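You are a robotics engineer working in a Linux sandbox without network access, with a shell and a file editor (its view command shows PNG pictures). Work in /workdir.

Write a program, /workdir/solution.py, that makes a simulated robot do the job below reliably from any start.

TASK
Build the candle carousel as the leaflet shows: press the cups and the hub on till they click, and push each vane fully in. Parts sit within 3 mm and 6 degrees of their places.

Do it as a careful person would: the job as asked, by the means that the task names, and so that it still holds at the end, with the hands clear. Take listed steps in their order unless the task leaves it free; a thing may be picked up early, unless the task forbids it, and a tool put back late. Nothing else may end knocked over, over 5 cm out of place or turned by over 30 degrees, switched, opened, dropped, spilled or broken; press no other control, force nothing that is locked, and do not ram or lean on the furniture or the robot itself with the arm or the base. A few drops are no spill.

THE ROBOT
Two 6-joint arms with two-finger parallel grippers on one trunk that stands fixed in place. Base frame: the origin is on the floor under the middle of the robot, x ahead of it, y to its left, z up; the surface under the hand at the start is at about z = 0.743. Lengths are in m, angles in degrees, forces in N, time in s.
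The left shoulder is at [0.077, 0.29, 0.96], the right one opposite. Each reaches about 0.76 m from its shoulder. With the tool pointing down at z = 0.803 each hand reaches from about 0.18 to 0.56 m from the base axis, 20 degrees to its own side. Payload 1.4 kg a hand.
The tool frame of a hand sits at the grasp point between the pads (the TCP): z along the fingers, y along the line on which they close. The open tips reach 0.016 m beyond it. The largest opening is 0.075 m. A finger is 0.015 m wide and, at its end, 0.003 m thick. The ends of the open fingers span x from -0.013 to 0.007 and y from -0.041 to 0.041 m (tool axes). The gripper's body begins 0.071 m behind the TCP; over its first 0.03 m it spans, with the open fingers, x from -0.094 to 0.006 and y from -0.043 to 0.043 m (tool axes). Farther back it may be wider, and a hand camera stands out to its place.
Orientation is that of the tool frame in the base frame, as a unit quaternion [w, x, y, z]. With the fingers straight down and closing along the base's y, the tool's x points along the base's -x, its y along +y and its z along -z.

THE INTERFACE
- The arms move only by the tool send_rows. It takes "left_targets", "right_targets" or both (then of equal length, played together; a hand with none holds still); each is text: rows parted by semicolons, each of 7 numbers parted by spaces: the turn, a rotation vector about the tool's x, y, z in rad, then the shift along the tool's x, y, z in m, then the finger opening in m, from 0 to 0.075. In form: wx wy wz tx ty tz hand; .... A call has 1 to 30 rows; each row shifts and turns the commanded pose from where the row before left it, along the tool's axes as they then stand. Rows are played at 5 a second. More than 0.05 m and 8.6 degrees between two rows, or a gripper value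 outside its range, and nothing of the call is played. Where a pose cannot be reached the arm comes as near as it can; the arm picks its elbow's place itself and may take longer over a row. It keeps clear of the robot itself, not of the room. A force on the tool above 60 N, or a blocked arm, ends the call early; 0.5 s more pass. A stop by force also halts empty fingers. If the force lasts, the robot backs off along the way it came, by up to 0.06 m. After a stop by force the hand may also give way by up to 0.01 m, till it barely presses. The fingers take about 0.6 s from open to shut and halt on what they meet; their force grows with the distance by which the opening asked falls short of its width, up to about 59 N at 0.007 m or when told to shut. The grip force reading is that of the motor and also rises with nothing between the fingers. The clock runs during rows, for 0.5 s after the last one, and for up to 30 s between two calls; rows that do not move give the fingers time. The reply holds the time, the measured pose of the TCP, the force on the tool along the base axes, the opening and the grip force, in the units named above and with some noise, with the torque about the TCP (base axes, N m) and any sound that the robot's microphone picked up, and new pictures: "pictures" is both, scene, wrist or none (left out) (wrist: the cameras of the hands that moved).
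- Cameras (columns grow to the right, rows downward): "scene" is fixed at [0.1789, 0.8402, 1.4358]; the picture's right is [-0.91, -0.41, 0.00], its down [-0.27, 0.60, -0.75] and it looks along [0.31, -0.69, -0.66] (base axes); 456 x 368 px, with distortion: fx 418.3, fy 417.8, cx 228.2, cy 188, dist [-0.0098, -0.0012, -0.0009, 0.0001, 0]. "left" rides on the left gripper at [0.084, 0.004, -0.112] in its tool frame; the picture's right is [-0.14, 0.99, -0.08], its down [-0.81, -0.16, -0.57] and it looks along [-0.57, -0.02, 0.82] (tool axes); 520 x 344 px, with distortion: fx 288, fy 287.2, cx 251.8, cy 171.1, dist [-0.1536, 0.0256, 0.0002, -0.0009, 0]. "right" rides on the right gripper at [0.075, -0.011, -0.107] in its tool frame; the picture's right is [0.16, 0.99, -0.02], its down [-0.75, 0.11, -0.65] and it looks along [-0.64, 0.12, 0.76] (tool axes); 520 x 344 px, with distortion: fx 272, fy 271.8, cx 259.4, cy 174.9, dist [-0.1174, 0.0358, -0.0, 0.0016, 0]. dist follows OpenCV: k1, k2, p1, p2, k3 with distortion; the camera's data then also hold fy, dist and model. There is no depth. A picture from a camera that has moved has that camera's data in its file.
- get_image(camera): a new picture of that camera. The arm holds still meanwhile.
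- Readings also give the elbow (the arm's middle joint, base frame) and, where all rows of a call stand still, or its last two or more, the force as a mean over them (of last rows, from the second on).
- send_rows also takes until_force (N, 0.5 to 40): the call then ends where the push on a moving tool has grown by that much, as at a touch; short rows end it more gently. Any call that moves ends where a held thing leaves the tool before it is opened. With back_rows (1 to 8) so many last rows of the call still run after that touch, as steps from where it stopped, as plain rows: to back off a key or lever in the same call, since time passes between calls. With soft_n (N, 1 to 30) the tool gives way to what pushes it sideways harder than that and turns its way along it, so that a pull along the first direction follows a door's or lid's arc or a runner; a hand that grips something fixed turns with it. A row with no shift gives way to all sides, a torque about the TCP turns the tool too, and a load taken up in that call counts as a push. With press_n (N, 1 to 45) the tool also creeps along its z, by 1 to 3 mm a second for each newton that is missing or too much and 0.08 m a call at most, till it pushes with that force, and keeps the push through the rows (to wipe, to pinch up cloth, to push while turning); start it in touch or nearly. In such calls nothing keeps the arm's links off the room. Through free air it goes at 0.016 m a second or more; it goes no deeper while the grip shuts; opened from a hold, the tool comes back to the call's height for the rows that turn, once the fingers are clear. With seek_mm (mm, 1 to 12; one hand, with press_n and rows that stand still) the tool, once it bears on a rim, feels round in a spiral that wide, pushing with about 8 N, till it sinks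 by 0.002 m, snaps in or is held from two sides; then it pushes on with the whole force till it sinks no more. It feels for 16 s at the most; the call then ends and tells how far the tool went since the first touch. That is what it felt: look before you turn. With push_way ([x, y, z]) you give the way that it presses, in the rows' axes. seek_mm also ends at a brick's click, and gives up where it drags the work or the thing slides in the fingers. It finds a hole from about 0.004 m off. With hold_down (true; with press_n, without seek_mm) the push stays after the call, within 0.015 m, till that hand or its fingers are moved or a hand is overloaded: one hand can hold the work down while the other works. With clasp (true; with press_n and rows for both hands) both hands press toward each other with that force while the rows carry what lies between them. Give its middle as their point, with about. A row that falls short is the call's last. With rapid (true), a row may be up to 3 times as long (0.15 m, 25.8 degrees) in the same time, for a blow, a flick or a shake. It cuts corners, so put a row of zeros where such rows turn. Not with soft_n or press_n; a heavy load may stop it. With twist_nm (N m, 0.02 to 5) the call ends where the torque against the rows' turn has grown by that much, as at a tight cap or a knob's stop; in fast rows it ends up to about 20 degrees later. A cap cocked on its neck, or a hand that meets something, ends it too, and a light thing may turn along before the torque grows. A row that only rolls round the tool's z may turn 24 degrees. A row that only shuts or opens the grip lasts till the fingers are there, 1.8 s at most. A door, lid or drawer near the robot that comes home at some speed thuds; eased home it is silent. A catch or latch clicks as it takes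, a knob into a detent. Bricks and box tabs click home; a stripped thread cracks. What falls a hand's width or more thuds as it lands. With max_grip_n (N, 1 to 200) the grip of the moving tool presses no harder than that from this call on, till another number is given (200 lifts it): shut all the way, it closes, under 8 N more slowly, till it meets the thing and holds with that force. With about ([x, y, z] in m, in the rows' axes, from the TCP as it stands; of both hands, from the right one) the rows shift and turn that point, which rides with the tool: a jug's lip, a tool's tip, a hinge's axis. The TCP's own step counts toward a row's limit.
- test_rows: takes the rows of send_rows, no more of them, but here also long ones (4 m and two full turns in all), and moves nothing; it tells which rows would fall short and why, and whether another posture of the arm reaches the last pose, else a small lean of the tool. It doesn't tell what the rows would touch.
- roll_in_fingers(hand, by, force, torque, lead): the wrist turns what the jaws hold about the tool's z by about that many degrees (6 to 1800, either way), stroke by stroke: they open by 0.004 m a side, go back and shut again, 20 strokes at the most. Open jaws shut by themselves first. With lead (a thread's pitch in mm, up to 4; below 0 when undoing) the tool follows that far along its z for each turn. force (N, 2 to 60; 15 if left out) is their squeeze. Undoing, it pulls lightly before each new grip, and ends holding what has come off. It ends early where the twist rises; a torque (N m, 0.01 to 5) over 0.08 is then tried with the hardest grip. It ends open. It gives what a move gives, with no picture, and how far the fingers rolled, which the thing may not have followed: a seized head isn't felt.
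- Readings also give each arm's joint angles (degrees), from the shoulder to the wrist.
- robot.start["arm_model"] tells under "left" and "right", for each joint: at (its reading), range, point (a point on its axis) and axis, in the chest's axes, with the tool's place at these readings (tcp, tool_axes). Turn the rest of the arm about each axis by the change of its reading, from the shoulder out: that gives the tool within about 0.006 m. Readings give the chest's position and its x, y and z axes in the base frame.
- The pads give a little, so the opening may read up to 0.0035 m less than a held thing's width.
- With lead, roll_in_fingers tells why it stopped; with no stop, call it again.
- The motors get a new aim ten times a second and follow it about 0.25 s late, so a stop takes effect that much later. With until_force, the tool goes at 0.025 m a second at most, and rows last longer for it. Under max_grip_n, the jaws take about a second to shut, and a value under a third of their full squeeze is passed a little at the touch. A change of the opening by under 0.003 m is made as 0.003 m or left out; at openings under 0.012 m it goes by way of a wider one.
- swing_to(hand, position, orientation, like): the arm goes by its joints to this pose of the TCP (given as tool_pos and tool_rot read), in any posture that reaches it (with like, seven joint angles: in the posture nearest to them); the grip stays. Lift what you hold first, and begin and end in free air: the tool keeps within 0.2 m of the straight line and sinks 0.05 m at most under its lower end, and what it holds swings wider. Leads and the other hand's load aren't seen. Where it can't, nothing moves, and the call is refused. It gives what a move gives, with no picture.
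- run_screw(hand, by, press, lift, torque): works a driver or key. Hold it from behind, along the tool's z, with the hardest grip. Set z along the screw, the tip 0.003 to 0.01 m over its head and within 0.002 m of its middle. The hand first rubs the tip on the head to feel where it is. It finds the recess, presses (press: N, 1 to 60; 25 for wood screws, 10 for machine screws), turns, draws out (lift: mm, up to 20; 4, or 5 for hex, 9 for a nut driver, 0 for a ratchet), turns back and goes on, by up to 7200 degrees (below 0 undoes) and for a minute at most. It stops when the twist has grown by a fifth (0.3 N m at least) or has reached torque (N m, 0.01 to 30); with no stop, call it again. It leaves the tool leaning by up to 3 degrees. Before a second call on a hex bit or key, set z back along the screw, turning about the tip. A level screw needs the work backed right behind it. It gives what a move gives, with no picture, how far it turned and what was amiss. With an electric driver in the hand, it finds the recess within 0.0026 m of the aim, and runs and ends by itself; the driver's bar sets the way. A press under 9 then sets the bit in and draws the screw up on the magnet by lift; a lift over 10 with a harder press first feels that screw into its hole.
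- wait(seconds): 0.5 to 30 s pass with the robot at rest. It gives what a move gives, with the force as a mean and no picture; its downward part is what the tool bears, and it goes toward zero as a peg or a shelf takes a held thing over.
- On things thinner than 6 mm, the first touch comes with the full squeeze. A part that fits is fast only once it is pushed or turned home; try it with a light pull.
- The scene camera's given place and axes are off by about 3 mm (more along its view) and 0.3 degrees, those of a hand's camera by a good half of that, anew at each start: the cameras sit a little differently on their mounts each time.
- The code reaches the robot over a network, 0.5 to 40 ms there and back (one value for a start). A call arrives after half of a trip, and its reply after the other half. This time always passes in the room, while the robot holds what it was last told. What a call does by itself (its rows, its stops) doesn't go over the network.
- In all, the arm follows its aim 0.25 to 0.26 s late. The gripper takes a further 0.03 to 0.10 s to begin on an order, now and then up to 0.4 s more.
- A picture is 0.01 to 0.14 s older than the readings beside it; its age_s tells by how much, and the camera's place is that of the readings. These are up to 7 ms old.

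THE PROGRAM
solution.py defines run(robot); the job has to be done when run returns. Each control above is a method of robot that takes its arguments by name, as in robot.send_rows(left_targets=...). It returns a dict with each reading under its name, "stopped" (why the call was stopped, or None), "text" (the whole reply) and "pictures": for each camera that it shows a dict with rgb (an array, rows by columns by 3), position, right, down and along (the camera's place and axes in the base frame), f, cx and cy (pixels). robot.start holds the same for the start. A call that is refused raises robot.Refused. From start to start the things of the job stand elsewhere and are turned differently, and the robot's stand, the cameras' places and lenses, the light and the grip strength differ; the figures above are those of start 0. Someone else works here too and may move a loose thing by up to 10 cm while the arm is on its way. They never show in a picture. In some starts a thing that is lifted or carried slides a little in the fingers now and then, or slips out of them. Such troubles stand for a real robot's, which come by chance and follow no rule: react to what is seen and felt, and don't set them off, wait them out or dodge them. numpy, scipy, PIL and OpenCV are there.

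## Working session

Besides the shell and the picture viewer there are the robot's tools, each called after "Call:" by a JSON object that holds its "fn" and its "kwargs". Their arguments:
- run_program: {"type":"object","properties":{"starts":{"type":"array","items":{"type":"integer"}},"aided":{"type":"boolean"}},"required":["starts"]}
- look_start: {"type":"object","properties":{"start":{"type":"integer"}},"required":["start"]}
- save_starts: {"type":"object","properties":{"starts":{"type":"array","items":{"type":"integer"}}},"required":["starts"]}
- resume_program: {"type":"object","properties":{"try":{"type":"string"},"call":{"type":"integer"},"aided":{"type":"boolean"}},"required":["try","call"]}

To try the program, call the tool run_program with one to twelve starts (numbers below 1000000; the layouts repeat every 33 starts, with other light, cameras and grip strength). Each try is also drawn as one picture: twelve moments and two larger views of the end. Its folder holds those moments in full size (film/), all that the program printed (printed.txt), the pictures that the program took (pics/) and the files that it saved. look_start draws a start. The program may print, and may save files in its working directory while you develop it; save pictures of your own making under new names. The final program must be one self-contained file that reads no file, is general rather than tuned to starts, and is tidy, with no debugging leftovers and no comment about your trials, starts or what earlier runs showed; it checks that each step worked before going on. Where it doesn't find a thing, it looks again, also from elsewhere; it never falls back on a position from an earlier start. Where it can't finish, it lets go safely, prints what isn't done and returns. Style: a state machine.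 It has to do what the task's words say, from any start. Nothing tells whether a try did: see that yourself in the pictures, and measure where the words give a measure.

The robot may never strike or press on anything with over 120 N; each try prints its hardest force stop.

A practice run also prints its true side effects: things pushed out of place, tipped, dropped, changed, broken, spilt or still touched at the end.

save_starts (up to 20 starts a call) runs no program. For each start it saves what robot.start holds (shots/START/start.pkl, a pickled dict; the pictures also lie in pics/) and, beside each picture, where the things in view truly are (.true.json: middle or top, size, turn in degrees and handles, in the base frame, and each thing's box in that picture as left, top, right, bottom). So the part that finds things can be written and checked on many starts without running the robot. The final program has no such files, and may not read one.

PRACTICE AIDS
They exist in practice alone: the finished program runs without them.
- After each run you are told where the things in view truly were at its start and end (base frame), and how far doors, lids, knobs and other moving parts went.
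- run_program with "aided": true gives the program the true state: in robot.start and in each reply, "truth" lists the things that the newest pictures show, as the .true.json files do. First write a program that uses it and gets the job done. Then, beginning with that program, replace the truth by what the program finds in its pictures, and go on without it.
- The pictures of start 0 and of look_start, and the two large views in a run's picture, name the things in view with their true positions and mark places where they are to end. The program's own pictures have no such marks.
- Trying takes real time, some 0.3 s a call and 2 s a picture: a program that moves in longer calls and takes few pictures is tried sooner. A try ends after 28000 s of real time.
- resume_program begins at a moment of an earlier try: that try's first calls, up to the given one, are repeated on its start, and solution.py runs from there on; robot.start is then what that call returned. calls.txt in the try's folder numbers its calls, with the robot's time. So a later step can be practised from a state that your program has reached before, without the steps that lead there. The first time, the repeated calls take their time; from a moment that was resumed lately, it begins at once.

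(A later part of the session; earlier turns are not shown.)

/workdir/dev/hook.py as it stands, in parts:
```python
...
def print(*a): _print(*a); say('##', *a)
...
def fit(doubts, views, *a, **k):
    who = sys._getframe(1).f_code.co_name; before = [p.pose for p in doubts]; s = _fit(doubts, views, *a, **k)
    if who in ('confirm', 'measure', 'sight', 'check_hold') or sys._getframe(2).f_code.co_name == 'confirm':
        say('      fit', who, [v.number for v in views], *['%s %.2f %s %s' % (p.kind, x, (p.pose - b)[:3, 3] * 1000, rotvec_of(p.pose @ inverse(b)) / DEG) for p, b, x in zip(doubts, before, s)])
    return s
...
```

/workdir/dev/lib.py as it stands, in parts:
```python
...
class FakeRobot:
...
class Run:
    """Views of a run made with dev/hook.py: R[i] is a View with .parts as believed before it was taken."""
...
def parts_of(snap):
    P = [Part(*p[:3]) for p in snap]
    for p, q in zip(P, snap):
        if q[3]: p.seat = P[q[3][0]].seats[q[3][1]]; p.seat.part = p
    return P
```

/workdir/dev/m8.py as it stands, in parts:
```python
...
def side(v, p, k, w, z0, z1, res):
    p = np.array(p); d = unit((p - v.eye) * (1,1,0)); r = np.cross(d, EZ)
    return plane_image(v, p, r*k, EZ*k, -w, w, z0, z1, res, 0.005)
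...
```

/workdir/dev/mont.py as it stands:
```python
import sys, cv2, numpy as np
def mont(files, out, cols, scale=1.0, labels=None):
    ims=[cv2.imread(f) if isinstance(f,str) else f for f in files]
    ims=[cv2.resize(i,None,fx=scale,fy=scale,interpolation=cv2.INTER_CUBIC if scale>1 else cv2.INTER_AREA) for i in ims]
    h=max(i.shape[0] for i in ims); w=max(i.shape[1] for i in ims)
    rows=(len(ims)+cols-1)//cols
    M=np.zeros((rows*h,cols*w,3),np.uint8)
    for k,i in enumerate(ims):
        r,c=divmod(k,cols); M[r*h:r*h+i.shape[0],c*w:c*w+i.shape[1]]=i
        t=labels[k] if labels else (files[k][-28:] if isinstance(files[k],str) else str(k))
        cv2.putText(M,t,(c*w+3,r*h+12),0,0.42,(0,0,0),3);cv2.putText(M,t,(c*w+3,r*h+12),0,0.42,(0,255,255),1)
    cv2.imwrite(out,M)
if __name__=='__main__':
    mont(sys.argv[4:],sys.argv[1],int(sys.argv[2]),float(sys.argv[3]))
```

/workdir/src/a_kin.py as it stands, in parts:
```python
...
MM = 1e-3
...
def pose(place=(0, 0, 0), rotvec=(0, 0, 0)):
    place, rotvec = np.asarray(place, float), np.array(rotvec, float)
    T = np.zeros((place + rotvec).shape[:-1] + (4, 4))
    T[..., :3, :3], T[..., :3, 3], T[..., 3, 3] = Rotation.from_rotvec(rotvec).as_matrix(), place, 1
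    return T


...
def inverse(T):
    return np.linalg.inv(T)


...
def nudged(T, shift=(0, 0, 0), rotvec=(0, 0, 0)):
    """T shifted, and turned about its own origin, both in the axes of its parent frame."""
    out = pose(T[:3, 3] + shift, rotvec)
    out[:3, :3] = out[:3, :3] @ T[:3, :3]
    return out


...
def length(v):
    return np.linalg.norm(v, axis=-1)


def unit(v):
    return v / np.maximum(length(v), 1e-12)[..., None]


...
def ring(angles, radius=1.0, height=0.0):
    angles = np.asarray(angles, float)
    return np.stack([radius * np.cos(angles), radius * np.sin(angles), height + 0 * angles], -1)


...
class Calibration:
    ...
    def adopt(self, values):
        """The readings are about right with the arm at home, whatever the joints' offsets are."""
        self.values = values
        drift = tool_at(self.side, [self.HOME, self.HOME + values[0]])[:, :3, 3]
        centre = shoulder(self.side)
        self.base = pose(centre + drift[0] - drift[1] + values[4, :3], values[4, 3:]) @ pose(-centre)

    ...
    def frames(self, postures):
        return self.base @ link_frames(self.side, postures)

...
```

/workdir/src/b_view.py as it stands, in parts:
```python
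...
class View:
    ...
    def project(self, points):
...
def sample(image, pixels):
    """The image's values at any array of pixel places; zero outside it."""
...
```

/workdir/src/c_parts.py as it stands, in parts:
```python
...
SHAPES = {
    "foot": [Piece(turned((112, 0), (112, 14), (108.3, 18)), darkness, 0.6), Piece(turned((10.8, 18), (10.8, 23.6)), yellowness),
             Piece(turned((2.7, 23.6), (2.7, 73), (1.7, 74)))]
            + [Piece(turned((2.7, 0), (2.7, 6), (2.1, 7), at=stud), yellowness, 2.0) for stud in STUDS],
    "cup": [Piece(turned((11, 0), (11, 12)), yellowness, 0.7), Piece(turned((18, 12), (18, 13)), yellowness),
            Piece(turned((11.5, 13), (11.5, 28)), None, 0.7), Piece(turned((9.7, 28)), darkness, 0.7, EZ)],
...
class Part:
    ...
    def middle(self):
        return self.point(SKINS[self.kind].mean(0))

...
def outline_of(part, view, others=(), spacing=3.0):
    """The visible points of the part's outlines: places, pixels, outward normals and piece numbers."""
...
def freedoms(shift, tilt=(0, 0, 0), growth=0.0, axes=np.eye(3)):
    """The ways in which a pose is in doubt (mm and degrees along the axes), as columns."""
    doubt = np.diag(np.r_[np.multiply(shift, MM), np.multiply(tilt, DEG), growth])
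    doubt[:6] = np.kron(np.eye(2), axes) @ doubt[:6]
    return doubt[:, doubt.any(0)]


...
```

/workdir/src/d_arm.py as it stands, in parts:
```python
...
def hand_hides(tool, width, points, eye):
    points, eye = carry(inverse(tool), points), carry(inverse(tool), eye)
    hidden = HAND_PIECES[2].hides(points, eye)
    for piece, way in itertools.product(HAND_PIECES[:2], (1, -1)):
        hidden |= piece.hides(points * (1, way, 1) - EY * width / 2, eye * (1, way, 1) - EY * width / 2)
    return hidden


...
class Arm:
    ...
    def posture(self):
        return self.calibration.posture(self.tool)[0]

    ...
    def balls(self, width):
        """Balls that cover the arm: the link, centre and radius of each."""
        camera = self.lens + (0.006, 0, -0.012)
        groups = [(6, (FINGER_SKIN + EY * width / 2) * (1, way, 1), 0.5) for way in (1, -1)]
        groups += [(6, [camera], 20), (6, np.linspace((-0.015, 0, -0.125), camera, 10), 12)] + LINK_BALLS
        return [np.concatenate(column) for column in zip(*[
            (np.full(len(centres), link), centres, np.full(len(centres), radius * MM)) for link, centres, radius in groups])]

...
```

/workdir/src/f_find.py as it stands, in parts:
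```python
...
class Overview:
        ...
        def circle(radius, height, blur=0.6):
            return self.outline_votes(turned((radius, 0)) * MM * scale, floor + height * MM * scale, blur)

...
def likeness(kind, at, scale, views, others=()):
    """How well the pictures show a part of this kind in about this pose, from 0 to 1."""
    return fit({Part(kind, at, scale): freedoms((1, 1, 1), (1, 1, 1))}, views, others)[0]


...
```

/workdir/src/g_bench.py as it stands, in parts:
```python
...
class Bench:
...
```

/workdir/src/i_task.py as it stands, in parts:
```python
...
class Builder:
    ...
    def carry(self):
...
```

```bash
cd /workdir; grep -v "fit \|seen \|push \|approach\|release\|carry t\|inspect t" runs/035_start44/dev.txt | cut -c1-150 | sed 's/  */ /g' | awk '/choose t897/{p=1} p' | tr '\n' '|' | sed 's/|choose/\nchoose/g'; echo; sed -n '/carry t790/,/inspect t897/p' runs/035_start44/dev.txt | grep -v "push\|check_hold" | sed 's/  */ /g' | cut -c1-170
```

```text
choose t897 c784 JOB carry right fir [629. -75.3 741.8] -> [ 438.8 -113.4 773.5] pitch 45 cost 0.2| grasp t924 c799 width 26.3 of 28.5| lift t928 c803 hold [1. 0.5 0.5] [ 0.2 1.8 -0.1]| turn spindle 0.0| sight t939 c809 rel [ 1.5 0.1 42.5] [1.4 0.5 0.2]| align t949 c825 rel [ 0.3 -0.1 10.4] [ 0.1 -0.1 0. ]| insert t952 c828 rel [1.5 0.3 8.8] [ 0.1 -0.4 -0. ]| press t958 c833 rel [-3.2 -0.3 1.3] [-0.4 0.5 0.3]|## A fir is fitted.
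choose t964 c839 JOB slide left spindle [431.7 -72.1 764.6] -> [431.7 -72.1 764.6] turn 45 pitch 29 cost 0.0| grasp t988 c851 width 16.2 of 17.7| slide t992 c853 | turn spindle -2.0| review t1002 c860 
choose t1002 c860 JOB carry left fir [346.9 307.2 742.6] -> [440.1 -30.7 774. ] pitch 45 cost 0.4| grasp t1022 c873 width 27.4 of 28.5| lift t1026 c877 hold [0.4 0.4 1.2] [-0.4 2.5 -0. ]| turn spindle 1.0| sight t1038 c883 rel [ 0.3 1.6 41.2] [-1. -0.2 0.1]| align t1052 c904 rel [-0.3 0.7 9.9] [-0.1 -0.2 0.1]| insert t1056 c909 rel [0. 0.5 0.9] [ 0.1 -0. -0. ]| press t1059 c912 rel [0. 0.5 1.2] [ 0.1 -0. -0.1]|## A fir is fitted.
choose t1064 c918 JOB carry right hub [350.6 170.6 743.5] -> [431.8 -72.5 951.5] pitch 21 cost 0.1| grasp t1085 c932 width 20.2 of 21.6| lift t1089 c936 hold [-1.6 0.2 -1. ] [-0.1 -0.6 -0.1]| turn spindle -4.0| sight t1099 c942 rel [-2.1 1.4 42.7] [-0.4 0.4 4.3]| align t1112 c963 rel [ 0.4 0.6 18. ] [ 0.1 -0.1 0.2]| insert t1118 c969 rel [0.4 0.4 1.5] [ 0.2 -0.2 -0.2]| !! 1141.9 {'heard': 'snap'}| press t1144 c987 rel [-0.3 0.7 -0.3] [-0.1 -0.1 -0.3]|## A hub is fitted.
choose t1149 c993 JOB carry left vane [518.6 245.8 757.1] -> [417.1 -77.1 966.2] pitch 20 cost 1.0| grasp t1169 c1007 width 27.7 of 29.5| lift t1173 c1011 hold [ 1.6 0.4 -2.1] [ 0.7 1.8 -0.6]| turn hub -0.7| sight t1186 c1017 rel [50.9 0.3 2.9] [-0.8 2.8 1.6]| align t1196 c1033 rel [23. -0. 0.2] [ 0.1 -0. -0.1]| insert_vane t1205 c1044 rel [ 1.8 0.2 -0.2] [ 0.2 -0.1 -0.2]|## A vane is fitted.
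choose t1210 c1050 JOB rake left vane [578. 241.6 757.7] -> [518.1 245.8 757.7] pitch 25 cost 0.4| slide t1235 c1066 |## Setback in 'review': the vane is not where it was put| recover t1249 c1075 | search t1266 c1085 
choose t1266 c1085 JOB rake left vane [564.5 240.9 757.6] -> [544.6 242.3 757.6] pitch 25 cost 0.5| slide t1283 c1100 | review t1294 c1106 
choose t1294 c1106 JOB rake left vane [553.1 240.5 757.7] -> [513.2 243.3 757.7] pitch 20 cost 0.4| slide t1311 c1121 | review t1322 c1127 
choose t1322 c1127 JOB carry left vane [524.5 238.8 758.1] -> [421.8 -62.8 966.5] pitch 20 cost 0.9| grasp t1338 c1142 width 27.7 of 29.5| lift t1342 c1146 hold [ 0.9 0.6 -0.9] [ 0.2 0.4 -0.7]| turn hub 0.2| sight t1354 c1152 rel [52.3 -1.2 0.2] [0. 0.1 0.1]| align t1365 c1172 rel [22.7 -0.3 0.5] [0. 0.1 0.2]| insert_vane t1374 c1183 rel [ 2.2 0.2 -0.4] [ 0.2 0.1 -0. ]|## A vane is fitted.
choose t1379 c1189 JOB rake left vane [637.1 237.5 758.5] -> [517.4 246. 758.5] pitch 40 cost 0.7| slide t1402 c1205 | review t1412 c1211 
choose t1412 c1211 JOB slide right hub [432.9 -73.7 952.8] -> [432.9 -73.7 952.8] turn 90 pitch 29 cost 0.0| grasp t1433 c1227 width 20.2 of 21.6| slide t1442 c1230 | turn hub -0.1| review t1450 c1237 
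choose t1450 c1237 JOB carry left vane [528.6 230.8 759.1] -> [417.6 -69.6 966.8] pitch 10 cost 0.8| grasp t1473 c1250 width 26.6 of 29.5| lift t1477 c1254 hold [ 0.9 0.8 -1. ] [0.1 2.7 0.6]| turn hub 0.6| sight t1487 c1260 rel [52.2 -1. 2.8] [-0.2 2.2 -0.2]| align t1497 c1278 rel [23.3 0.3 0.6] [ 0. 0.2 -0.3]| insert_vane t1506 c1289 rel [ 3.2 -0.2 0. ] [ 0.5 -0.4 -0.2]|## A vane is fitted.
choose t1512 c1295 JOB slide right hub [433.2 -74.2 952.4] -> [433.2 -74.2 952.4] turn 45 pitch 29 cost 0.0| grasp t1529 c1307 width 20.2 of 21.6| slide t1534 c1309 | turn hub -0.3| review t1543 c1316 
choose t1543 c1316 JOB carry left vane [527.2 372.4 757.8] -> [418.3 -66.2 966.4] pitch 20 cost 0.7| grasp t1564 c1329 width 28.3 of 29.5| lift t1568 c1333 hold [ 0.6 0.7 -0.4] [0.2 1.7 0.1]| turn hub 0.3| sight t1578 c1339 rel [51.6 -3.2 0.5] [-0.5 1.3 0.5]| align t1589 c1357 rel [22.8 0.3 -0.1] [ 0.1 -0.1 -0. ]| insert_vane t1593 c1362 rel [21.6 -1.5 -2.4] [ 0.1 -0.5 0.2]|## The vane did not go home; trying again.| back_out t1595 c1363 | turn hub -0.1| sight t1599 c1368 rel [47.5 -2. -1.7] [ 0.3 -0.2 0.6]| align t1612 c1389 rel [22.8 -0.5 -0. ] [0. 0. 0.1]| insert_vane t1621 c1400 rel [ 3.1 0.2 -0. ] [ 0.5 -0.1 -0. ]|## A vane is fitted.
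choose t1626 c1406 JOB slide right hub [432.9 -74. 952.5] -> [432.9 -74. 952.5] turn 45 pitch 29 cost 0.0| grasp t1642 c1418 width 20.2 of 21.6| slide t1647 c1420 | turn hub -0.1| review t1656 c1427 
choose t1656 c1427 JOB rake left vane [586.3 368.2 758.7] -> [526.5 372.5 758.7] pitch 25 cost 0.4| slide t1681 c1443 | review t1690 c1449 
choose t1690 c1449 JOB carry left vane [538.5 365.9 758.5] -> [420.7 -63.5 966.3] pitch 20 cost 0.6| grasp t1705 c1460 width 28.3 of 29.5| lift t1709 c1464 hold [-0.3 0.3 -1.6] [ 0.3 0.4 -0.7]| turn hub 0.3| sight t1722 c1470 rel [50.9 -1.5 -1.5] [-0.3 0.3 0. ]| align t1732 c1486 rel [22.9 0.4 0.3] [0.2 0.1 0.1]| insert_vane t1741 c1497 rel [ 3.6 -0. -1.5] [ 0.2 -0.3 0.3]|## A vane is fitted.
choose t1746 c1503 JOB slide right hub [433.3 -73.7 952.7] -> [433.3 -73.7 952.7] turn 60 pitch 29 cost 0.0| grasp t1767 c1518 width 20.2 of 21.6| slide t1773 c1520 | turn hub -0.6| review t1782 c1527 
choose t1782 c1527 JOB rake left vane [646.3 364. 758.3] -> [526.6 372.5 758.3] pitch 40 cost 0.7| slide t1810 c1544 | review t1821 c1550 
choose t1821 c1550 JOB carry left vane [538.8 358.3 758.2] -> [421. -63.2 966.3] pitch 30 cost 0.9| grasp t1836 c1563 width 27.7 of 29.5| lift t1840 c1567 hold [0.1 0.9 0.3] [0.4 0. 0.7]| turn hub 0.6| sight t1851 c1573 rel [51.9 -1.9 -1.2] [ 0.1 -0.6 0.4]| align t1863 c1591 rel [22.8 0.3 0.4] [-0.1 0. -0. ]| insert_vane t1872 c1602 rel [ 3.3 -0.1 -1.2] [ 0.2 -0.4 0.2]|## A vane is fitted.
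choose t1877 c1608 | finish t1887 c1612 |## The carousel is built.|
 carry t790 c669 
 turn spindle 2.0
 fit sight [147, 148] spindle 0.86 [-1.2 -0.8 -0.1] [0. 0. 0.]
 sight t796 c674 rel [ 0.4 2.9 38.9] [ 0.7 0.2 -2. ]
 fit measure [149, 150] spindle 0.83 [ 0.1 -0.2 0.1] [0. 0. 0.] fir 0.46 [-0.6 0.4 -0.3] [-0.2 -0.2 -0.2]
 seen rel [-0.1 0.5 20.3] [-0.3 -0.3 -0.2]
 fit measure [151, 152] spindle 0.82 [-0.4 -0.3 -0.1] [ 0. 0. -0.3] fir 0.54 [ 0.3 0.9 -0.1] [-0.4 -0.8 0.1]
 seen rel [ 0.1 1.7 12.7] [-0.3 -0.7 0.4]
 fit measure [153, 154] spindle 0.82 [ 0.2 0.4 -0.3] [0. 0. 0.5] fir 0.62 [-0. 0.2 -0.2] [-0.2 -0.4 -0. ]
 seen rel [ 0. 0. 11.9] [-0.2 -0.3 -0.4]
 align t810 c698 rel [-0.2 -0. 10.8] [-0.2 -0. -0.2]
 insert t812 c700 rel [ 1.1 -1.3 10.5] [-0.4 -0.3 -0.2]
 press t823 c708 rel [ 1.2 -0.2 10.8] [-0.1 -0.2 -0. ]
## The fir did not go home; trying again.
 back_out t826 c709 
 turn spindle -0.0
 fit sight [155, 156] spindle 0.87 [ 0.2 -0.5 -0.4] [ 0. 0. -0.9]
 sight t836 c715 rel [-2.3 0.8 35.6] [-4.2 -1.4 0.8]
 fit measure [157, 158] spindle 0.84 [-0.2 -1.3 0.6] [0. 0. 0.1] fir 0.42 [ 0.8 -2. -0.2] [ 2.7 1. -0.2]
 seen rel [ 0.9 -0.6 20.8] [ 2.7 0.9 -0.3]
 fit measure [159, 160] spindle 0.87 [-0.2 0.7 -0.4] [ 0. 0. -0.3] fir 0.46 [-0.4 0.6 -0.1] [ 0.1 1.2 -0. ]
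 seen rel [-0.7 -0.4 11.6] [0.1 1.2 0.1]
 align t851 c738 rel [-0.1 0.5 9.9] [0. 0.2 0.1]
 insert t854 c741 rel [ 2.5 -2.2 9.3] [-0.7 -0.5 -0. ]
 press t865 c749 rel [ 1.4 -1. 9.3] [-0.2 -0.4 -0. ]
## The fir did not go home; trying again.
 back_out t867 c750 
 turn spindle 3.0
 fit sight [161, 162] spindle 0.87 [0.5 0.5 0.4] [ 0. 0. -3.7]
 sight t875 c755 rel [ 3.4 -3.5 41.2] [ 1.5 -0.2 0.5]
 fit measure [163, 164] spindle 0.84 [ 0.6 -0. 0.1] [ 0. 0. -0.4] fir 0.48 [-1. 0.7 -0.1] [ 0.7 -0.3 0. ]
 seen rel [-2.3 1.1 20.1] [ 0.7 -0.2 0.4]
 fit measure [165, 166] spindle 0.84 [-0.2 -0.1 -0. ] [ 0. 0. -0.] fir 0.55 [ 0.3 0.6 -0.1] [-0.5 -0.7 -0. ]
 seen rel [-0.3 0.1 13. ] [-0.6 -0.6 -0.1]
 align t884 c770 rel [-0.1 0. 10.4] [-0.1 -0. 0. ]
 insert t888 c775 rel [ 0.4 -0.2 1. ] [-0. -0. 0.]
 press t891 c778 rel [ 0.3 -0. 1. ] [-0.1 -0.1 0. ]
 release t895 c780 
 fit measure [167, 168] spindle 0.85 [ 0.5 0.8 -0.1] [0. 0. 3.4] fir 0.59 [-1.4 -2.5 1.4] [-1.8 1.6 0.1]
 seen rel [-1. -0.9 1.4] [-1.8 1.6 -3.3]
## A fir is fitted.
 inspect t897 c784 
```

```bash
cd /workdir/dev; cat > zoom.py <<'EOF'
from lib import *
# zoom.py RUN out x y z half cols i j k ...: crops about a point (mm), with overlay of the parts as believed after the view pair
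R=Run(sys.argv[1]); P=np.array(sys.argv[3:6],float)*MM; half=float(sys.argv[6]); ids=sys.argv[8:]; ims=[]
for a in ids:
    i,_,k=a.partition(':'); i=int(i); v=R[i]; c=v.project(P); h=half*MM/length(v.eye-P)*v.focal[0]; z=190/h
    im=cv2.warpAffine(v.rgb[...,::-1],np.array([[z,0,190-z*c[0]],[0,z,190-z*c[1]]]),(380,380),flags=cv2.INTER_CUBIC)
    parts=parts_of(v.after) if k=='a' else R.parts(int(k)) if k else []
    for p in parts:
        for q in (outline_of(p,v,parts,2)[1]-c)*z+190: cv2.circle(im,tuple(np.round(q*16).astype(int)),14,(255,255,0),-1,cv2.LINE_AA,4)
    ims.append(im[::-1,::-1].copy())
mont(ims,sys.argv[2],int(sys.argv[7]),1,ids)
EOF
OMP_NUM_THREADS=1 python zoom.py 035_start44 /workdir/tmp/a.png 393 -54 800 45 4 153 154 153:153 154:154 159 160 159:159 160:160 165 166 167:167 168:168
```

```text
(no output)
```

View /workdir/tmp/a.png

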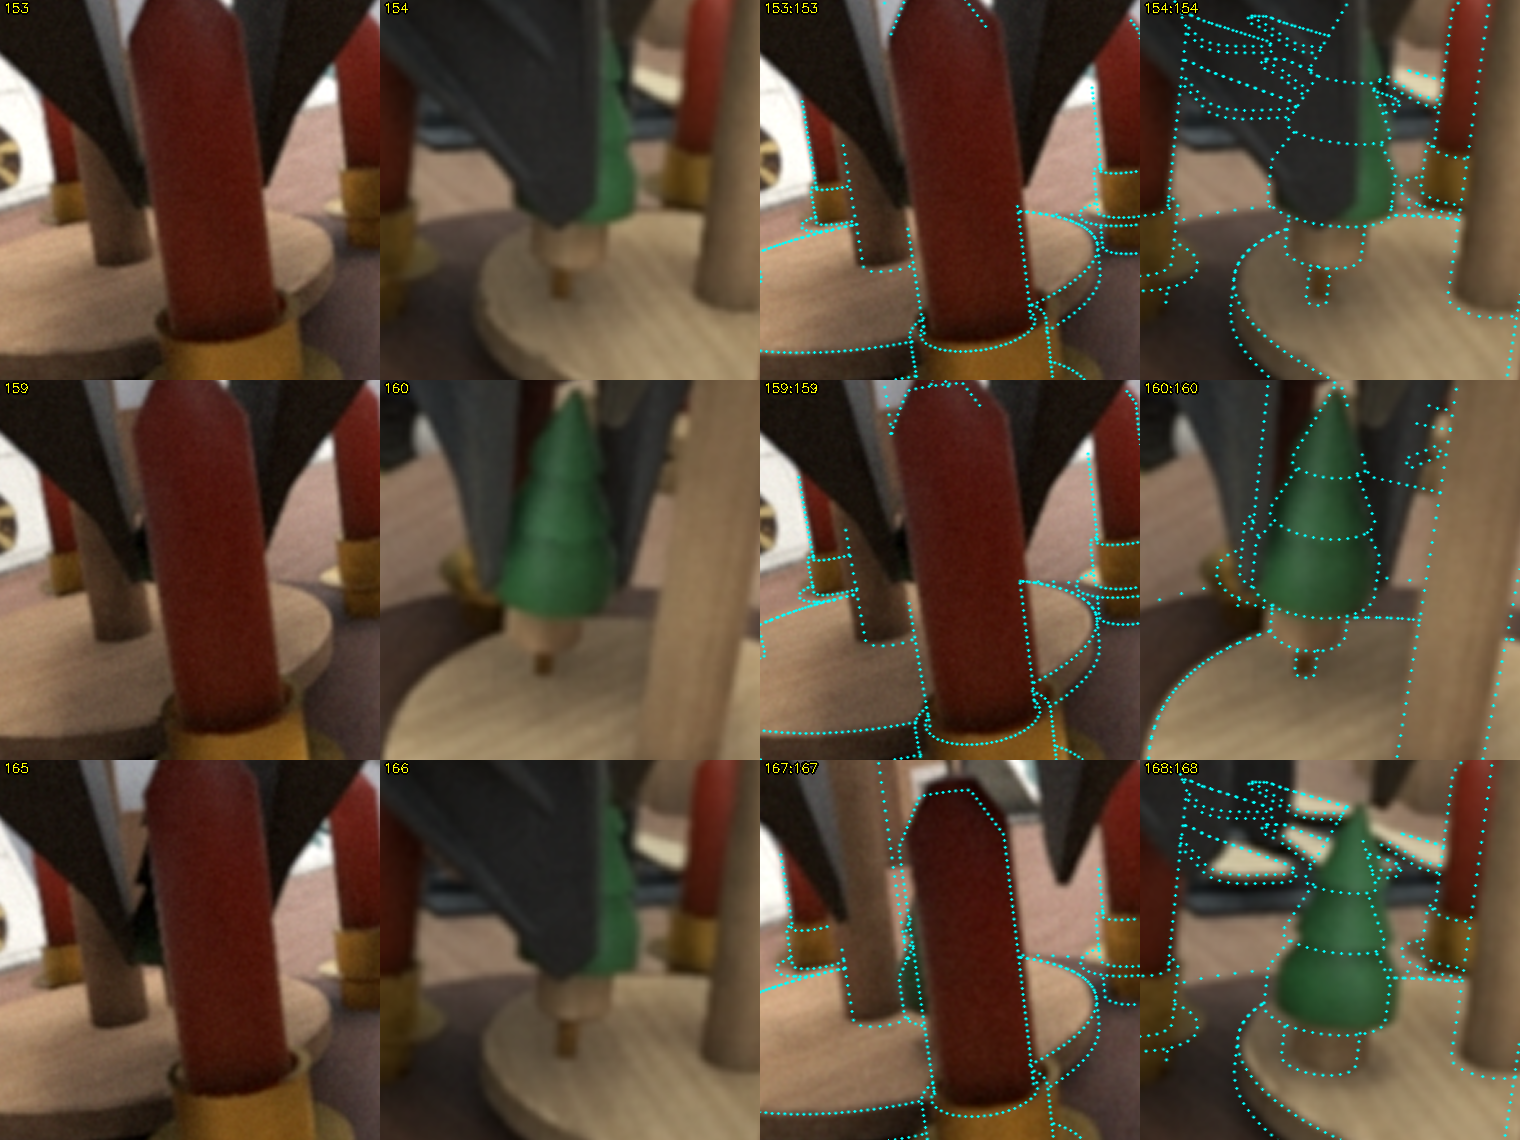

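```bash
cd /workdir; sed -n '/choose t1210/,/choose t1266/p;/carry t157/,/inspect t1626/p' runs/035_start44/dev.txt | grep -v "push\|check_hold\|likeness" | sed 's/  */ /g' | cut -c1-170; cd dev; OMP_NUM_THREADS=1 python zoom.py 035_start44 /workdir/tmp/a.png 565 195 757 70 4 229 230 231 232 229:230 230:231 231:231 232:232
```

```text
choose t1210 c1050 JOB rake left vane [578. 241.6 757.7] -> [518.1 245.8 757.7] pitch 25 cost 0.4
 fit confirm [226] vane 0.79 [-1.9 4.8 2.5] [0. 0. 0.3]
 fit confirm [226, 227] vane 0.80 [ 0.2 -2. -0.6] [ 0. 0. -0.2]
 fit confirm [226, 227, 228] vane 0.82 [ 0.2 -0.6 -0.6] [ 0. 0. -0.1]
 approach t1230 c1062 miss [-0.2 -0. -0.5]
 slide t1235 c1066 
 release t1237 c1067 
 fit confirm [229, 230] vane 0.09 [ 9.3 -5.8 1.7] [ 0. 0. -4.2]
## Setback in 'review': the vane is not where it was put
 recover t1249 c1075 
 search t1266 c1085 
choose t1266 c1085 JOB rake left vane [564.5 240.9 757.6] -> [544.6 242.3 757.6] pitch 25 cost 0.5
 carry t1572 c1334 
 turn hub 0.3
 fit sight [299, 300] hub 0.81 [-0.2 0.2 -0.2] [ 0. 0. -0.]
 sight t1578 c1339 rel [51.6 -3.2 0.5] [-0.5 1.3 0.5]
 fit measure [301, 302] hub 0.79 [-0.6 -0.2 -0.1] [ 0. 0. -0.4] vane 0.49 [ 0.6 -0.4 0.3] [ 0. -0. 0.1]
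 seen rel [29.8 1.6 1.3] [ 0.1 0.4 -0.1]
 fit measure [303, 304] hub 0.78 [ 0. -0.3 0. ] [0. 0. 0.3] vane 0.51 [-0.3 -0.2 -0.1] [-0. 0.1 -0.2]
 seen rel [25.7 -0.4 -0.7] [ 0.2 -0.3 -0.5]
 align t1589 c1357 rel [22.8 0.3 -0.1] [ 0.1 -0.1 -0. ]
 fit measure [305, 306] hub 0.79 [ 2.6 -2.1 0.3] [0. 0. 0.2] vane 0.49 [-0.3 0.3 -0.2] [-0.4 -0.5 0.1]
 seen rel [21.6 -1.5 -2.4] [ 0.1 -0.5 0.2]
 insert_vane t1593 c1362 rel [21.6 -1.5 -2.4] [ 0.1 -0.5 0.2]
## The vane did not go home; trying again.
 back_out t1595 c1363 
 turn hub -0.1
 fit sight [307, 308] hub 0.82 [-0.5 0.3 -0.1] [ 0. 0. -0.2]
 sight t1599 c1368 rel [47.5 -2. -1.7] [ 0.3 -0.2 0.6]
 fit measure [309, 310] hub 0.78 [ 0.3 0.3 -0.1] [ 0. 0. -0.1] vane 0.68 [-0.4 -0.5 -0. ] [ 0.5 0.4 -0. ]
 seen rel [32.3 1. -1.4] [-0.1 -0.4 0.5]
 fit measure [311, 312] hub 0.70 [-0. -0.4 -0. ] [0. 0. 0.1] vane 0.68 [ 0.1 -0.2 0.3] [-0.3 -0.4 -0.3]
 seen rel [25. 0.7 1.2] [ 0.1 0.3 -0.7]
 fit measure [313, 314] hub 0.70 [ 0.2 -0.1 0. ] [0. 0. 0.1] vane 0.68 [-0.2 -0.3 -0. ] [-0.1 -0. -0.1]
 seen rel [24.4 -0.4 0.3] [ 0.1 0.2 -0.4]
 align t1612 c1389 rel [22.8 -0.5 -0. ] [0. 0. 0.1]
 fit measure [315, 316] hub 0.73 [ 0.7 -1.8 -0.1] [0. 0. 0.3] vane 0.69 [-0.9 -0.5 -0.4] [-0.3 0.1 -0.2]
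 seen rel [16.4 -0. -0.3] [ 0.4 -0.2 -0.3]
 fit measure [317, 318] hub 0.74 [ 1.5 -0.3 0.4] [0. 0. 1.1] vane 0.69 [0.5 0.4 0.1] [0.1 0.2 0.1]
 seen rel [ 1.8 0.1 -0.8] [ 0. -1.4 -0.5]
 insert_vane t1621 c1400 rel [ 3.1 0.2 -0. ] [ 0.5 -0.1 -0. ]
 release t1625 c1402 
 fit measure [319, 320] hub 0.75 [-1. 1.3 0.1] [0. 0. 0.2] vane 0.76 [-2.6 1.9 -0.2] [-0.9 -1.5 -0.8]
 seen rel [ 1.7 -0.1 -0.3] [ 0.1 0.8 -1.8]
## A vane is fitted.
 inspect t1626 c1406 
```

View /workdir/tmp/a.png

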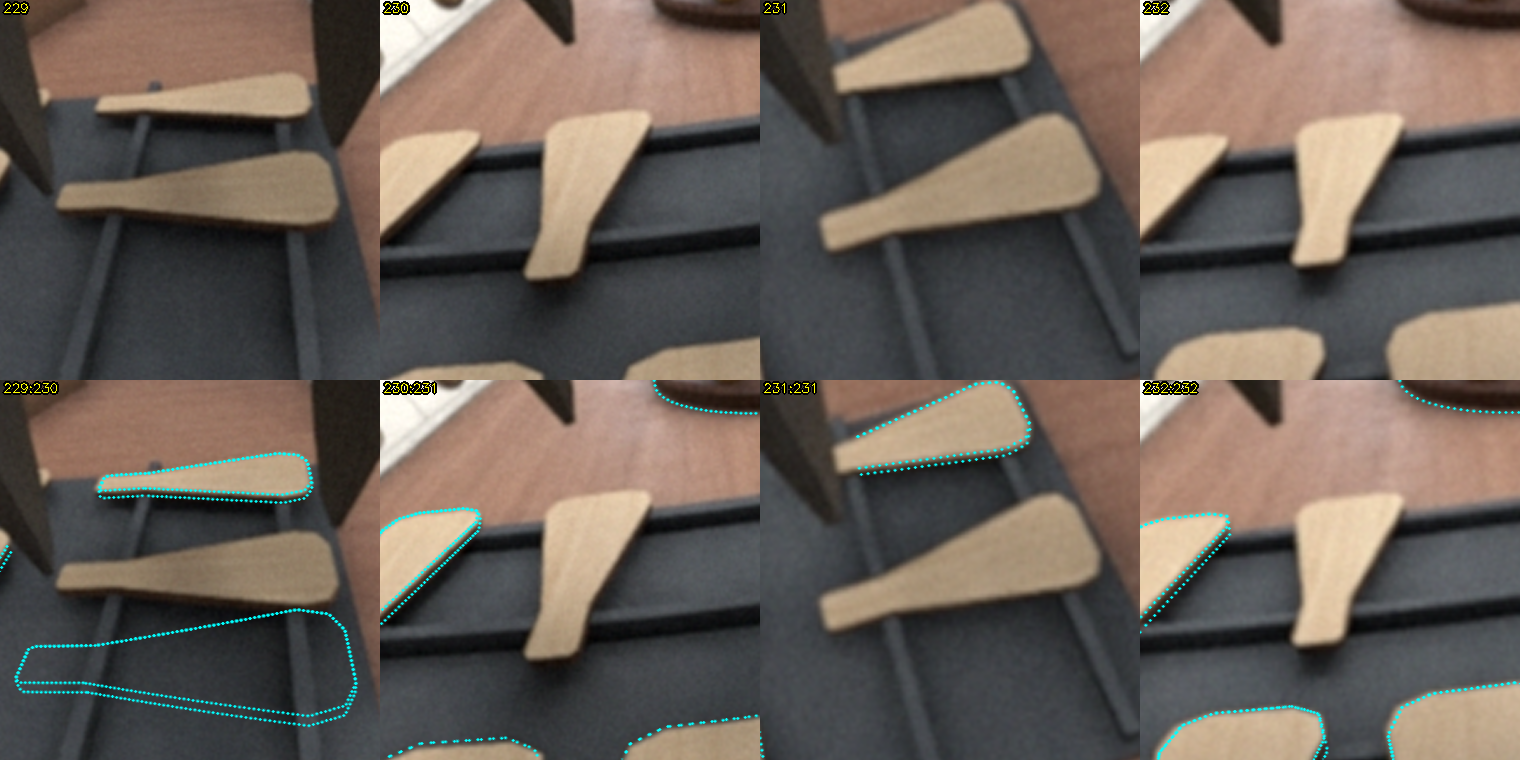

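```bash
cd /workdir/dev; cat > n1.py <<'EOF'
from lib import *
R=Run(sys.argv[1]); B=Bench(FakeRobot(0))
for A in B.arms: A.calibration.adopt(R.S['cals'][A.side])
class Other:
    def __init__(s,v):
        A=[a for a in B.arms if a.side!=v.side][0]; s.tool,s.width=v.other; l,c,r=A.balls(s.width); F=A.calibration.frames(A.calibration.posture(s.tool)[0])[l]
        s.c=(np.einsum('nij,nj->ni',F[:,:3,:3],c)+F[:,:3,3])[r>0.005]; s.r=r[r>0.005]
    def hides(s,p,eye):
        d=unit(p-eye); t=np.clip((s.c-eye)@d.T,0,length(p-eye)); return hand_hides(s.tool,s.width,p,eye)|(length(eye+t[...,None]*d-s.c[:,None])<s.r[:,None]).any(0)
out=[]; t=time.time(); n=0
for i in range(28,min(len(R),int(sys.argv[2])),int(sys.argv[3])):
    v=R[i]; P=R.parts(i); O=Other(v)
    for p in P:
        if p.seat or length(p.middle()-v.eye)>0.6 or sample(v.free,v.project(p.middle()[None]))[0]==0 and p.kind!='foot': continue
        others=[q for q in P if q is not p]+[O]; k=len(outline_of(p,v,others)[0])
        if k>=20: n+=1; out.append((p.kind,i,k,length(p.middle()-v.eye),likeness(p.kind,p.pose,p.scale,[v],others),likeness(p.kind,nudged(p.pose,ring(i,0.05)),p.scale,[v],others)))
    del R.cache[i]
print(n,time.time()-t)
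for kind in SHAPES:
    o=[x for x in out if x[0]==kind]
    if o: print(kind,len(o),'true',np.percentile([x[4] for x in o],[0,2,10,50]),'false',np.percentile([x[5] for x in o],[50,80,90,98]),[(x[1],x[2],round(x[3],2),round(x[4],2)) for x in o if x[4]<0.25][:8])
EOF
OMP_NUM_THREADS=1 python n1.py 035_start44 400 2 | sed 's/np.float64//g'; OMP_NUM_THREADS=1 python n1.py 035_start41 40 1| sed 's/np.float64//g'
```

```text
639 38.50942254066467
foot 104 true [0.41 0.6  0.69 0.77] false [0.1  0.18 0.22 0.25] []
cup 37 true [0.39 0.4  0.44 0.55] false [0.2  0.26 0.29 0.4 ] []
candle 81 true [0.4  0.43 0.65 0.76] false [0.09 0.27 0.44 0.55] []
spindle 35 true [0.58 0.62 0.69 0.82] false [0.23 0.28 0.35 0.48] []
fir 78 true [0.39 0.46 0.51 0.61] false [0.13 0.21 0.25 0.34] []
hub 28 true [0.82 0.82 0.85 0.89] false [0.15 0.19 0.21 0.24] []
vane 276 true [0.05 0.23 0.57 0.78] false [0.2  0.37 0.51 0.74] [(230, 133, (0.22), (0.05)), (238, 132, (0.22), (0.24)), (242, 228, (0.17), (0.1)), (266, 134, (0.22), (0.13)), (330, 156, (0.22), (0.14)), (356, 157, (0.22), (0.07)), (366, 174, (0.21), (0.22))]
95 5.565144062042236
foot 12 true [0.03 0.03 0.03 0.09] false [0.05 0.1  0.13 0.13] [(33, 216, (0.32), (0.03)), (34, 215, (0.29), (0.04)), (35, 193, (0.27), (0.04)), (36, 234, (0.3), (0.03)), (37, 190, (0.22), (0.08)), (38, 139, (0.2), (0.09)), (39, 142, (0.28), (0.1))]
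cup 21 true [0.44 0.44 0.48 0.56] false [0.08 0.15 0.18 0.28] []
candle 11 true [0.78 0.79 0.81 0.86] false [0.01 0.08 0.13 0.25] []
spindle 6 true [0.86 0.86 0.86 0.87] false [0.16 0.23 0.26 0.28] []
fir 10 true [0.56 0.56 0.58 0.64] false [0.01 0.08 0.13 0.23] []
hub 3 true [0.77 0.78 0.8  0.92] false [0.06 0.16 0.19 0.21] []
vane 32 true [0.41 0.46 0.6  0.73] false [0.24 0.35 0.38 0.47] []
```

```bash
cd /workdir; tail -5 runs/035_start44/printed.txt | cut -c1-1500; ls runs/035_start44/film; grep -B1 "vane is fitted" runs/035_start44/dev.txt | grep seen; grep -B1 "insert_vane t" runs/035_start44/dev.txt | grep seen;  grep -B1 "is fitted" runs/035_start44/dev.txt | grep seen | head -13; tail -3 runs/035_start44/calls.txt | cut -c1-200
```

```text
The vane did not go home; trying again.
A vane is fitted.
A vane is fitted.
A vane is fitted.
The carousel is built.
00_0s.png
01_52s.png
02_102s.png
03_187s.png
04_288s.png
05_457s.png
06_632s.png
07_820s.png
08_1015s.png
09_1249s.png
10_1549s.png
11_1887s.png
    seen rel [ 1.7  0.1 -0.2] [-0.   1.2 -1.7]
    seen rel [ 1.7  0.2 -0.4] [ 0.2  0.9 -2.1]
    seen rel [ 2.6 -0.  -0. ] [ 0.1  1.  -2.1]
    seen rel [ 1.7 -0.1 -0.3] [ 0.1  0.8 -1.8]
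    seen rel [ 1.6  0.3 -0.5] [ 0.   0.8 -2.2]
    seen rel [ 2.1  0.3 -0.2] [-0.1  1.1 -2.1]
    seen rel [ 1.   0.2 -0.5] [ 0.2  0.1 -0.6]
    seen rel [ 1.1 -0.2 -0.3] [0.2 0.9 0.6]
    seen rel [ 1.7  0.  -0.7] [ 0.1 -1.1 -2.1]
    seen rel [21.6 -1.5 -2.4] [ 0.1 -0.5  0.2]
    seen rel [ 1.8  0.1 -0.8] [ 0.  -1.4 -0.5]
    seen rel [ 1.3 -0.2 -0.6] [0.4 0.6 1.3]
    seen rel [ 1.5 -0.1 -0.5] [0.7 0.  0.7]
    seen rel [ 0.4 -1.2 -0.4] [-0.7  1.4  0. ]
    seen rel [0.4 0.6 1.6] [ 0.7 -0.3  0.2]
    seen rel [ 1.4 -0.2  0.1] [-0.5 -0.9  0.3]
    seen rel [-0.3  1.2  0.7] [0.5 0.5 0.7]
    seen rel [-0.2  0.1 -0.9] [ 0.2  0.4 -0. ]
    seen rel [ 0.1  0.  -0. ] [-0.6 -1.3  0.6]
    seen rel [-0.2  0.1 -0. ] [-0.1 -0.4 -0.4]
    seen rel [ 0.2 -0.3 -0.1] [-1.   0.1  0.7]
    seen rel [-0.3 -0.5  0.1] [ 0.  -0.1  1.4]
    seen rel [-1.  -0.9  1.4] [-1.8  1.6 -3.3]
    seen rel [ 0.2 -0.2  1.5] [-0.  -0.2  4.4]
    seen rel [-0.1  0.5  1.4] [0.7 0.6 0.4]
    seen rel [ 0.1  0.4 -0.2] [ 0.3 -0.1 -0.7]
1610 1879.0 s swing_to
1611 1883.2 s send_rows
1612 1887.2 s send_rows
```

View /workdir/runs/035_start44/film.png

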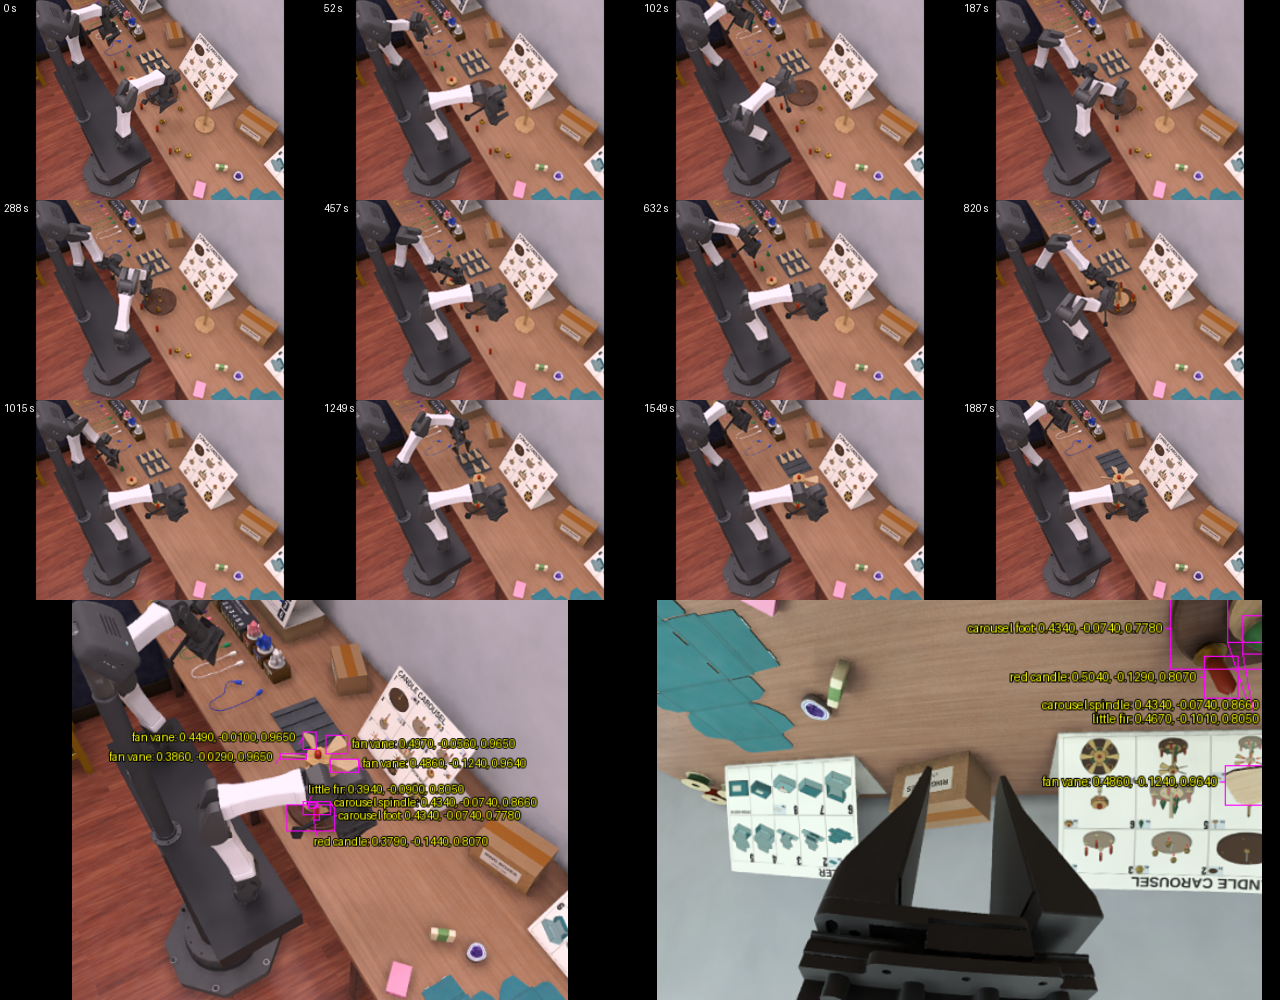

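```bash
cd /workdir/dev; cat > v1.py <<'EOF'
from lib import *
R=Run(sys.argv[1])
class Other:
    def __init__(s,v): s.tool,s.width=v.other
    def hides(s,p,eye): return hand_hides(s.tool,s.width,p,eye)
for i in range(int(sys.argv[2]),int(sys.argv[3])):
    v=R[i]; P=R.parts(i); hub=[p for p in P if p.kind=='hub'][0]
    if length(hub.place-v.eye)>0.35 or len(outline_of(hub,v)[0])<50: continue
    fit({hub:freedoms((2,2,1),(0,0,2))},[v],P+[Other(v)]); o=[]
    for s in hub.seats:
        if s.part:
            sc=fit({s.part:freedoms((4,0.5,0.5),(1,1.5,1.5),axes=s.pose[:3,:3])},[v],P+[Other(v)],0.2*MM)[0]
            o.append('%4.1f(%.1f,%3d)'%(carry(inverse(s.pose),s.part.place)[0]*1000,sc,len(outline_of(s.part,v,P)[0])))
        else: o.append(' '*13)
    print(i,v.side[0],*o)
EOF
OMP_NUM_THREADS=1 python v1.py 035_start44 270 330; grep -n "fit .*\[2[789][0-9]\|^choose\|release" ../runs/035_start44/dev.txt | sed -n '/choose t1450/,/choose t1543/p' | sed 's/  */ /g' | cut -c1-70 | grep -v "likeness\|check_hold"
```

```text
270 r                              3.5(1.0,166)  4.4(0.9,116)                            
271 r                              0.6(0.8,194)  1.4(0.7,101)                            
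276 l                              1.6(0.8, 71)  0.0(0.0,  0)                            
277 r                              2.7(0.9,160)  1.4(0.7,212)                            
278 l                              1.5(0.6, 85)  0.0(0.0,  0)                            
279 r                              2.7(0.9,160)  1.6(0.7,212)                            
280 l                              1.6(0.6, 93)  0.0(0.0,  0)                            
281 r                              2.5(0.9,160)  1.6(0.7,212)                            
282 l                              1.6(0.6, 94)  0.0(0.0,  0)                            
283 r                              2.7(0.9,160)  1.7(0.7,212)                            
284 l                              4.6(0.6,110)  0.0(0.0,  0)                            
285 r                              2.7(0.8,154)  1.6(0.7,213)                            
286 l                              2.4(0.6,117)  0.0(0.0,  2)                            
287 r                              2.5(0.8,150)  0.8(0.7,216)                            
288 l                              1.6(0.5,120)  0.6(0.5, 10)                            
289 r                              3.1(0.8,154)  1.0(0.7,216)                            
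290 r                1.7(0.9,147)  5.4(0.8, 66)  2.6(0.6,175)                            
291 r                4.2(0.9,137)  3.4(0.8,162)  3.8(0.6,144)                            
292 r                4.0(0.9,134)  3.2(0.8,164)  3.9(0.7,158)                            
293 r                4.9(0.9,131)  3.3(0.9,159)  6.0(0.5,150)                            
294 r                2.3(0.9,211)  1.7(0.9, 94) -0.8(0.2,  8)                            
299 l                2.1(0.7, 76)  0.0(0.0,  0) -1.3(0.0,  7)                            
300 r                4.4(0.8,146)  1.2(0.8,211)  3.0(0.6,125)                            
301 l                2.4(0.6, 97)  0.0(0.0,  4) -1.5(0.5, 11)                            
302 r                4.4(0.8,146)  1.5(0.8,211)  3.1(0.6,125)                            
303 l                3.0(0.6,100)  0.0(0.0,  6) -2.9(0.5, 11)                            
304 r                4.4(0.8,146)  1.4(0.8,211)  3.3(0.6,125)                            
305 l                4.2(0.5,108) -1.1(0.4,  9) -2.5(0.4, 11)                            
306 r                5.8(0.8,144)  6.0(0.7,222) -1.6(0.5,113)                            
307 l                4.5(0.6, 82)  0.0(0.0,  0)  0.0(0.0,  5)                            
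308 r                7.4(0.9,156)  4.1(0.7,142)  2.4(0.6,176)                            
309 l                3.3(0.7, 94)  0.0(0.0,  0) -1.4(0.4, 10)                            
310 r                7.1(0.9,156)  4.4(0.7,142)  3.0(0.6,175)                            
311 l                4.6(0.6,102)  0.0(0.0,  3)  0.1(0.4, 13)                            
312 r                7.0(0.9,157)  4.5(0.7,142)  3.0(0.6,176)                            
313 l                3.9(0.6,103) -4.0(0.5,  8) -3.8(0.3, 11)                            
314 r                7.0(0.9,156)  4.3(0.7,142)  3.0(0.6,176)                            
315 l                4.9(0.6,115) -3.0(0.5, 14) -2.6(0.5, 13)                            
316 r                6.7(0.9,149)  4.0(0.6,136)  2.9(0.6,176)                            
317 l                5.8(0.6,135) -4.0(0.7, 21) -3.4(0.4, 15)                            
318 r                6.4(0.9,144)  4.2(0.6,139)  2.7(0.6,172)                            
319 l                6.1(0.6,138) -0.7(0.7, 22) -3.0(0.5, 18)                            
320 r                7.8(0.9,146)  3.5(0.6,145)  2.4(0.6,171)                            
321 r  0.7(0.9,158)  8.4(0.8, 61)  1.7(0.7,136)  2.0(0.5, 97)                            
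322 r  2.4(0.9,170)  9.6(0.8,116)  3.3(0.7,175) -0.7(0.3, 49)                            
323 r  2.2(1.0,195)  9.4(0.7,117)  3.2(0.7,196)  1.3(0.4, 46)                            
324 r  2.4(0.9,173)  9.8(0.7,112)  5.2(0.6,184)  1.3(0.5, 52)                            
325 r  1.1(0.9,190)  6.2(0.9,121) -2.1(0.4, 18)  1.1(0.7, 29)                            
739:choose t1450 c1237 JOB carry left vane [528.6 230.8 759.1] -> [417
740: fit confirm [272] vane 0.81 [ 2.4 -1.5 -0.4] [0. 0. 0.1]
742: fit confirm [272, 273] vane 0.81 [ 0.3 -0.1 -0.8] [0. 0. 0.2]
744: fit confirm [272, 273, 274] vane 0.80 [ 0.1 0. -0.2] [ 0. 0. -0.]
759: fit sight [276, 277] hub 0.81 [-0.1 0.1 -0.2] [ 0. 0. -0.1]
761: fit measure [278, 279] hub 0.80 [-0.3 0.3 -0.1] [ 0. 0. -0.] vane
763: fit measure [280, 281] hub 0.79 [ 0.3 -0. -0.1] [ 0. 0. -0.3] van
765: fit measure [282, 283] hub 0.73 [ 0.1 -0.1 0. ] [ 0. 0. -0.2] van
768: fit measure [284, 285] hub 0.69 [ 0.9 -2.2 -0.1] [0. 0. 0.8] vane
770: fit measure [286, 287] hub 0.73 [ 1.1 -0.5 0.3] [0. 0. 1.7] vane 
773: release t1510 c1291 
774: fit measure [288, 289] hub 0.78 [-0.9 1.6 0. ] [0. 0. 0.] vane 0.
778:choose t1512 c1295 JOB slide right hub [433.2 -74.2 952.4] -> [433
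779: fit confirm [290] hub 0.80 [-1. 1.1 0.3] [ 0. 0. -0.2]
781: fit confirm [290, 291] hub 0.77 [-0.1 0.2 0.1] [ 0. 0. -0.3]
783: fit confirm [290, 291, 292] hub 0.76 [-0. -0. 0.] [ 0. 0. -0.]
788: release t1538 c1311 
790: fit confirm [293, 294] hub 0.79 [-0.1 0.1 0. ] [ 0. 0. -0.]
793:choose t1543 c1316 JOB carry left vane [527.2 372.4 757.8] -> [418
```

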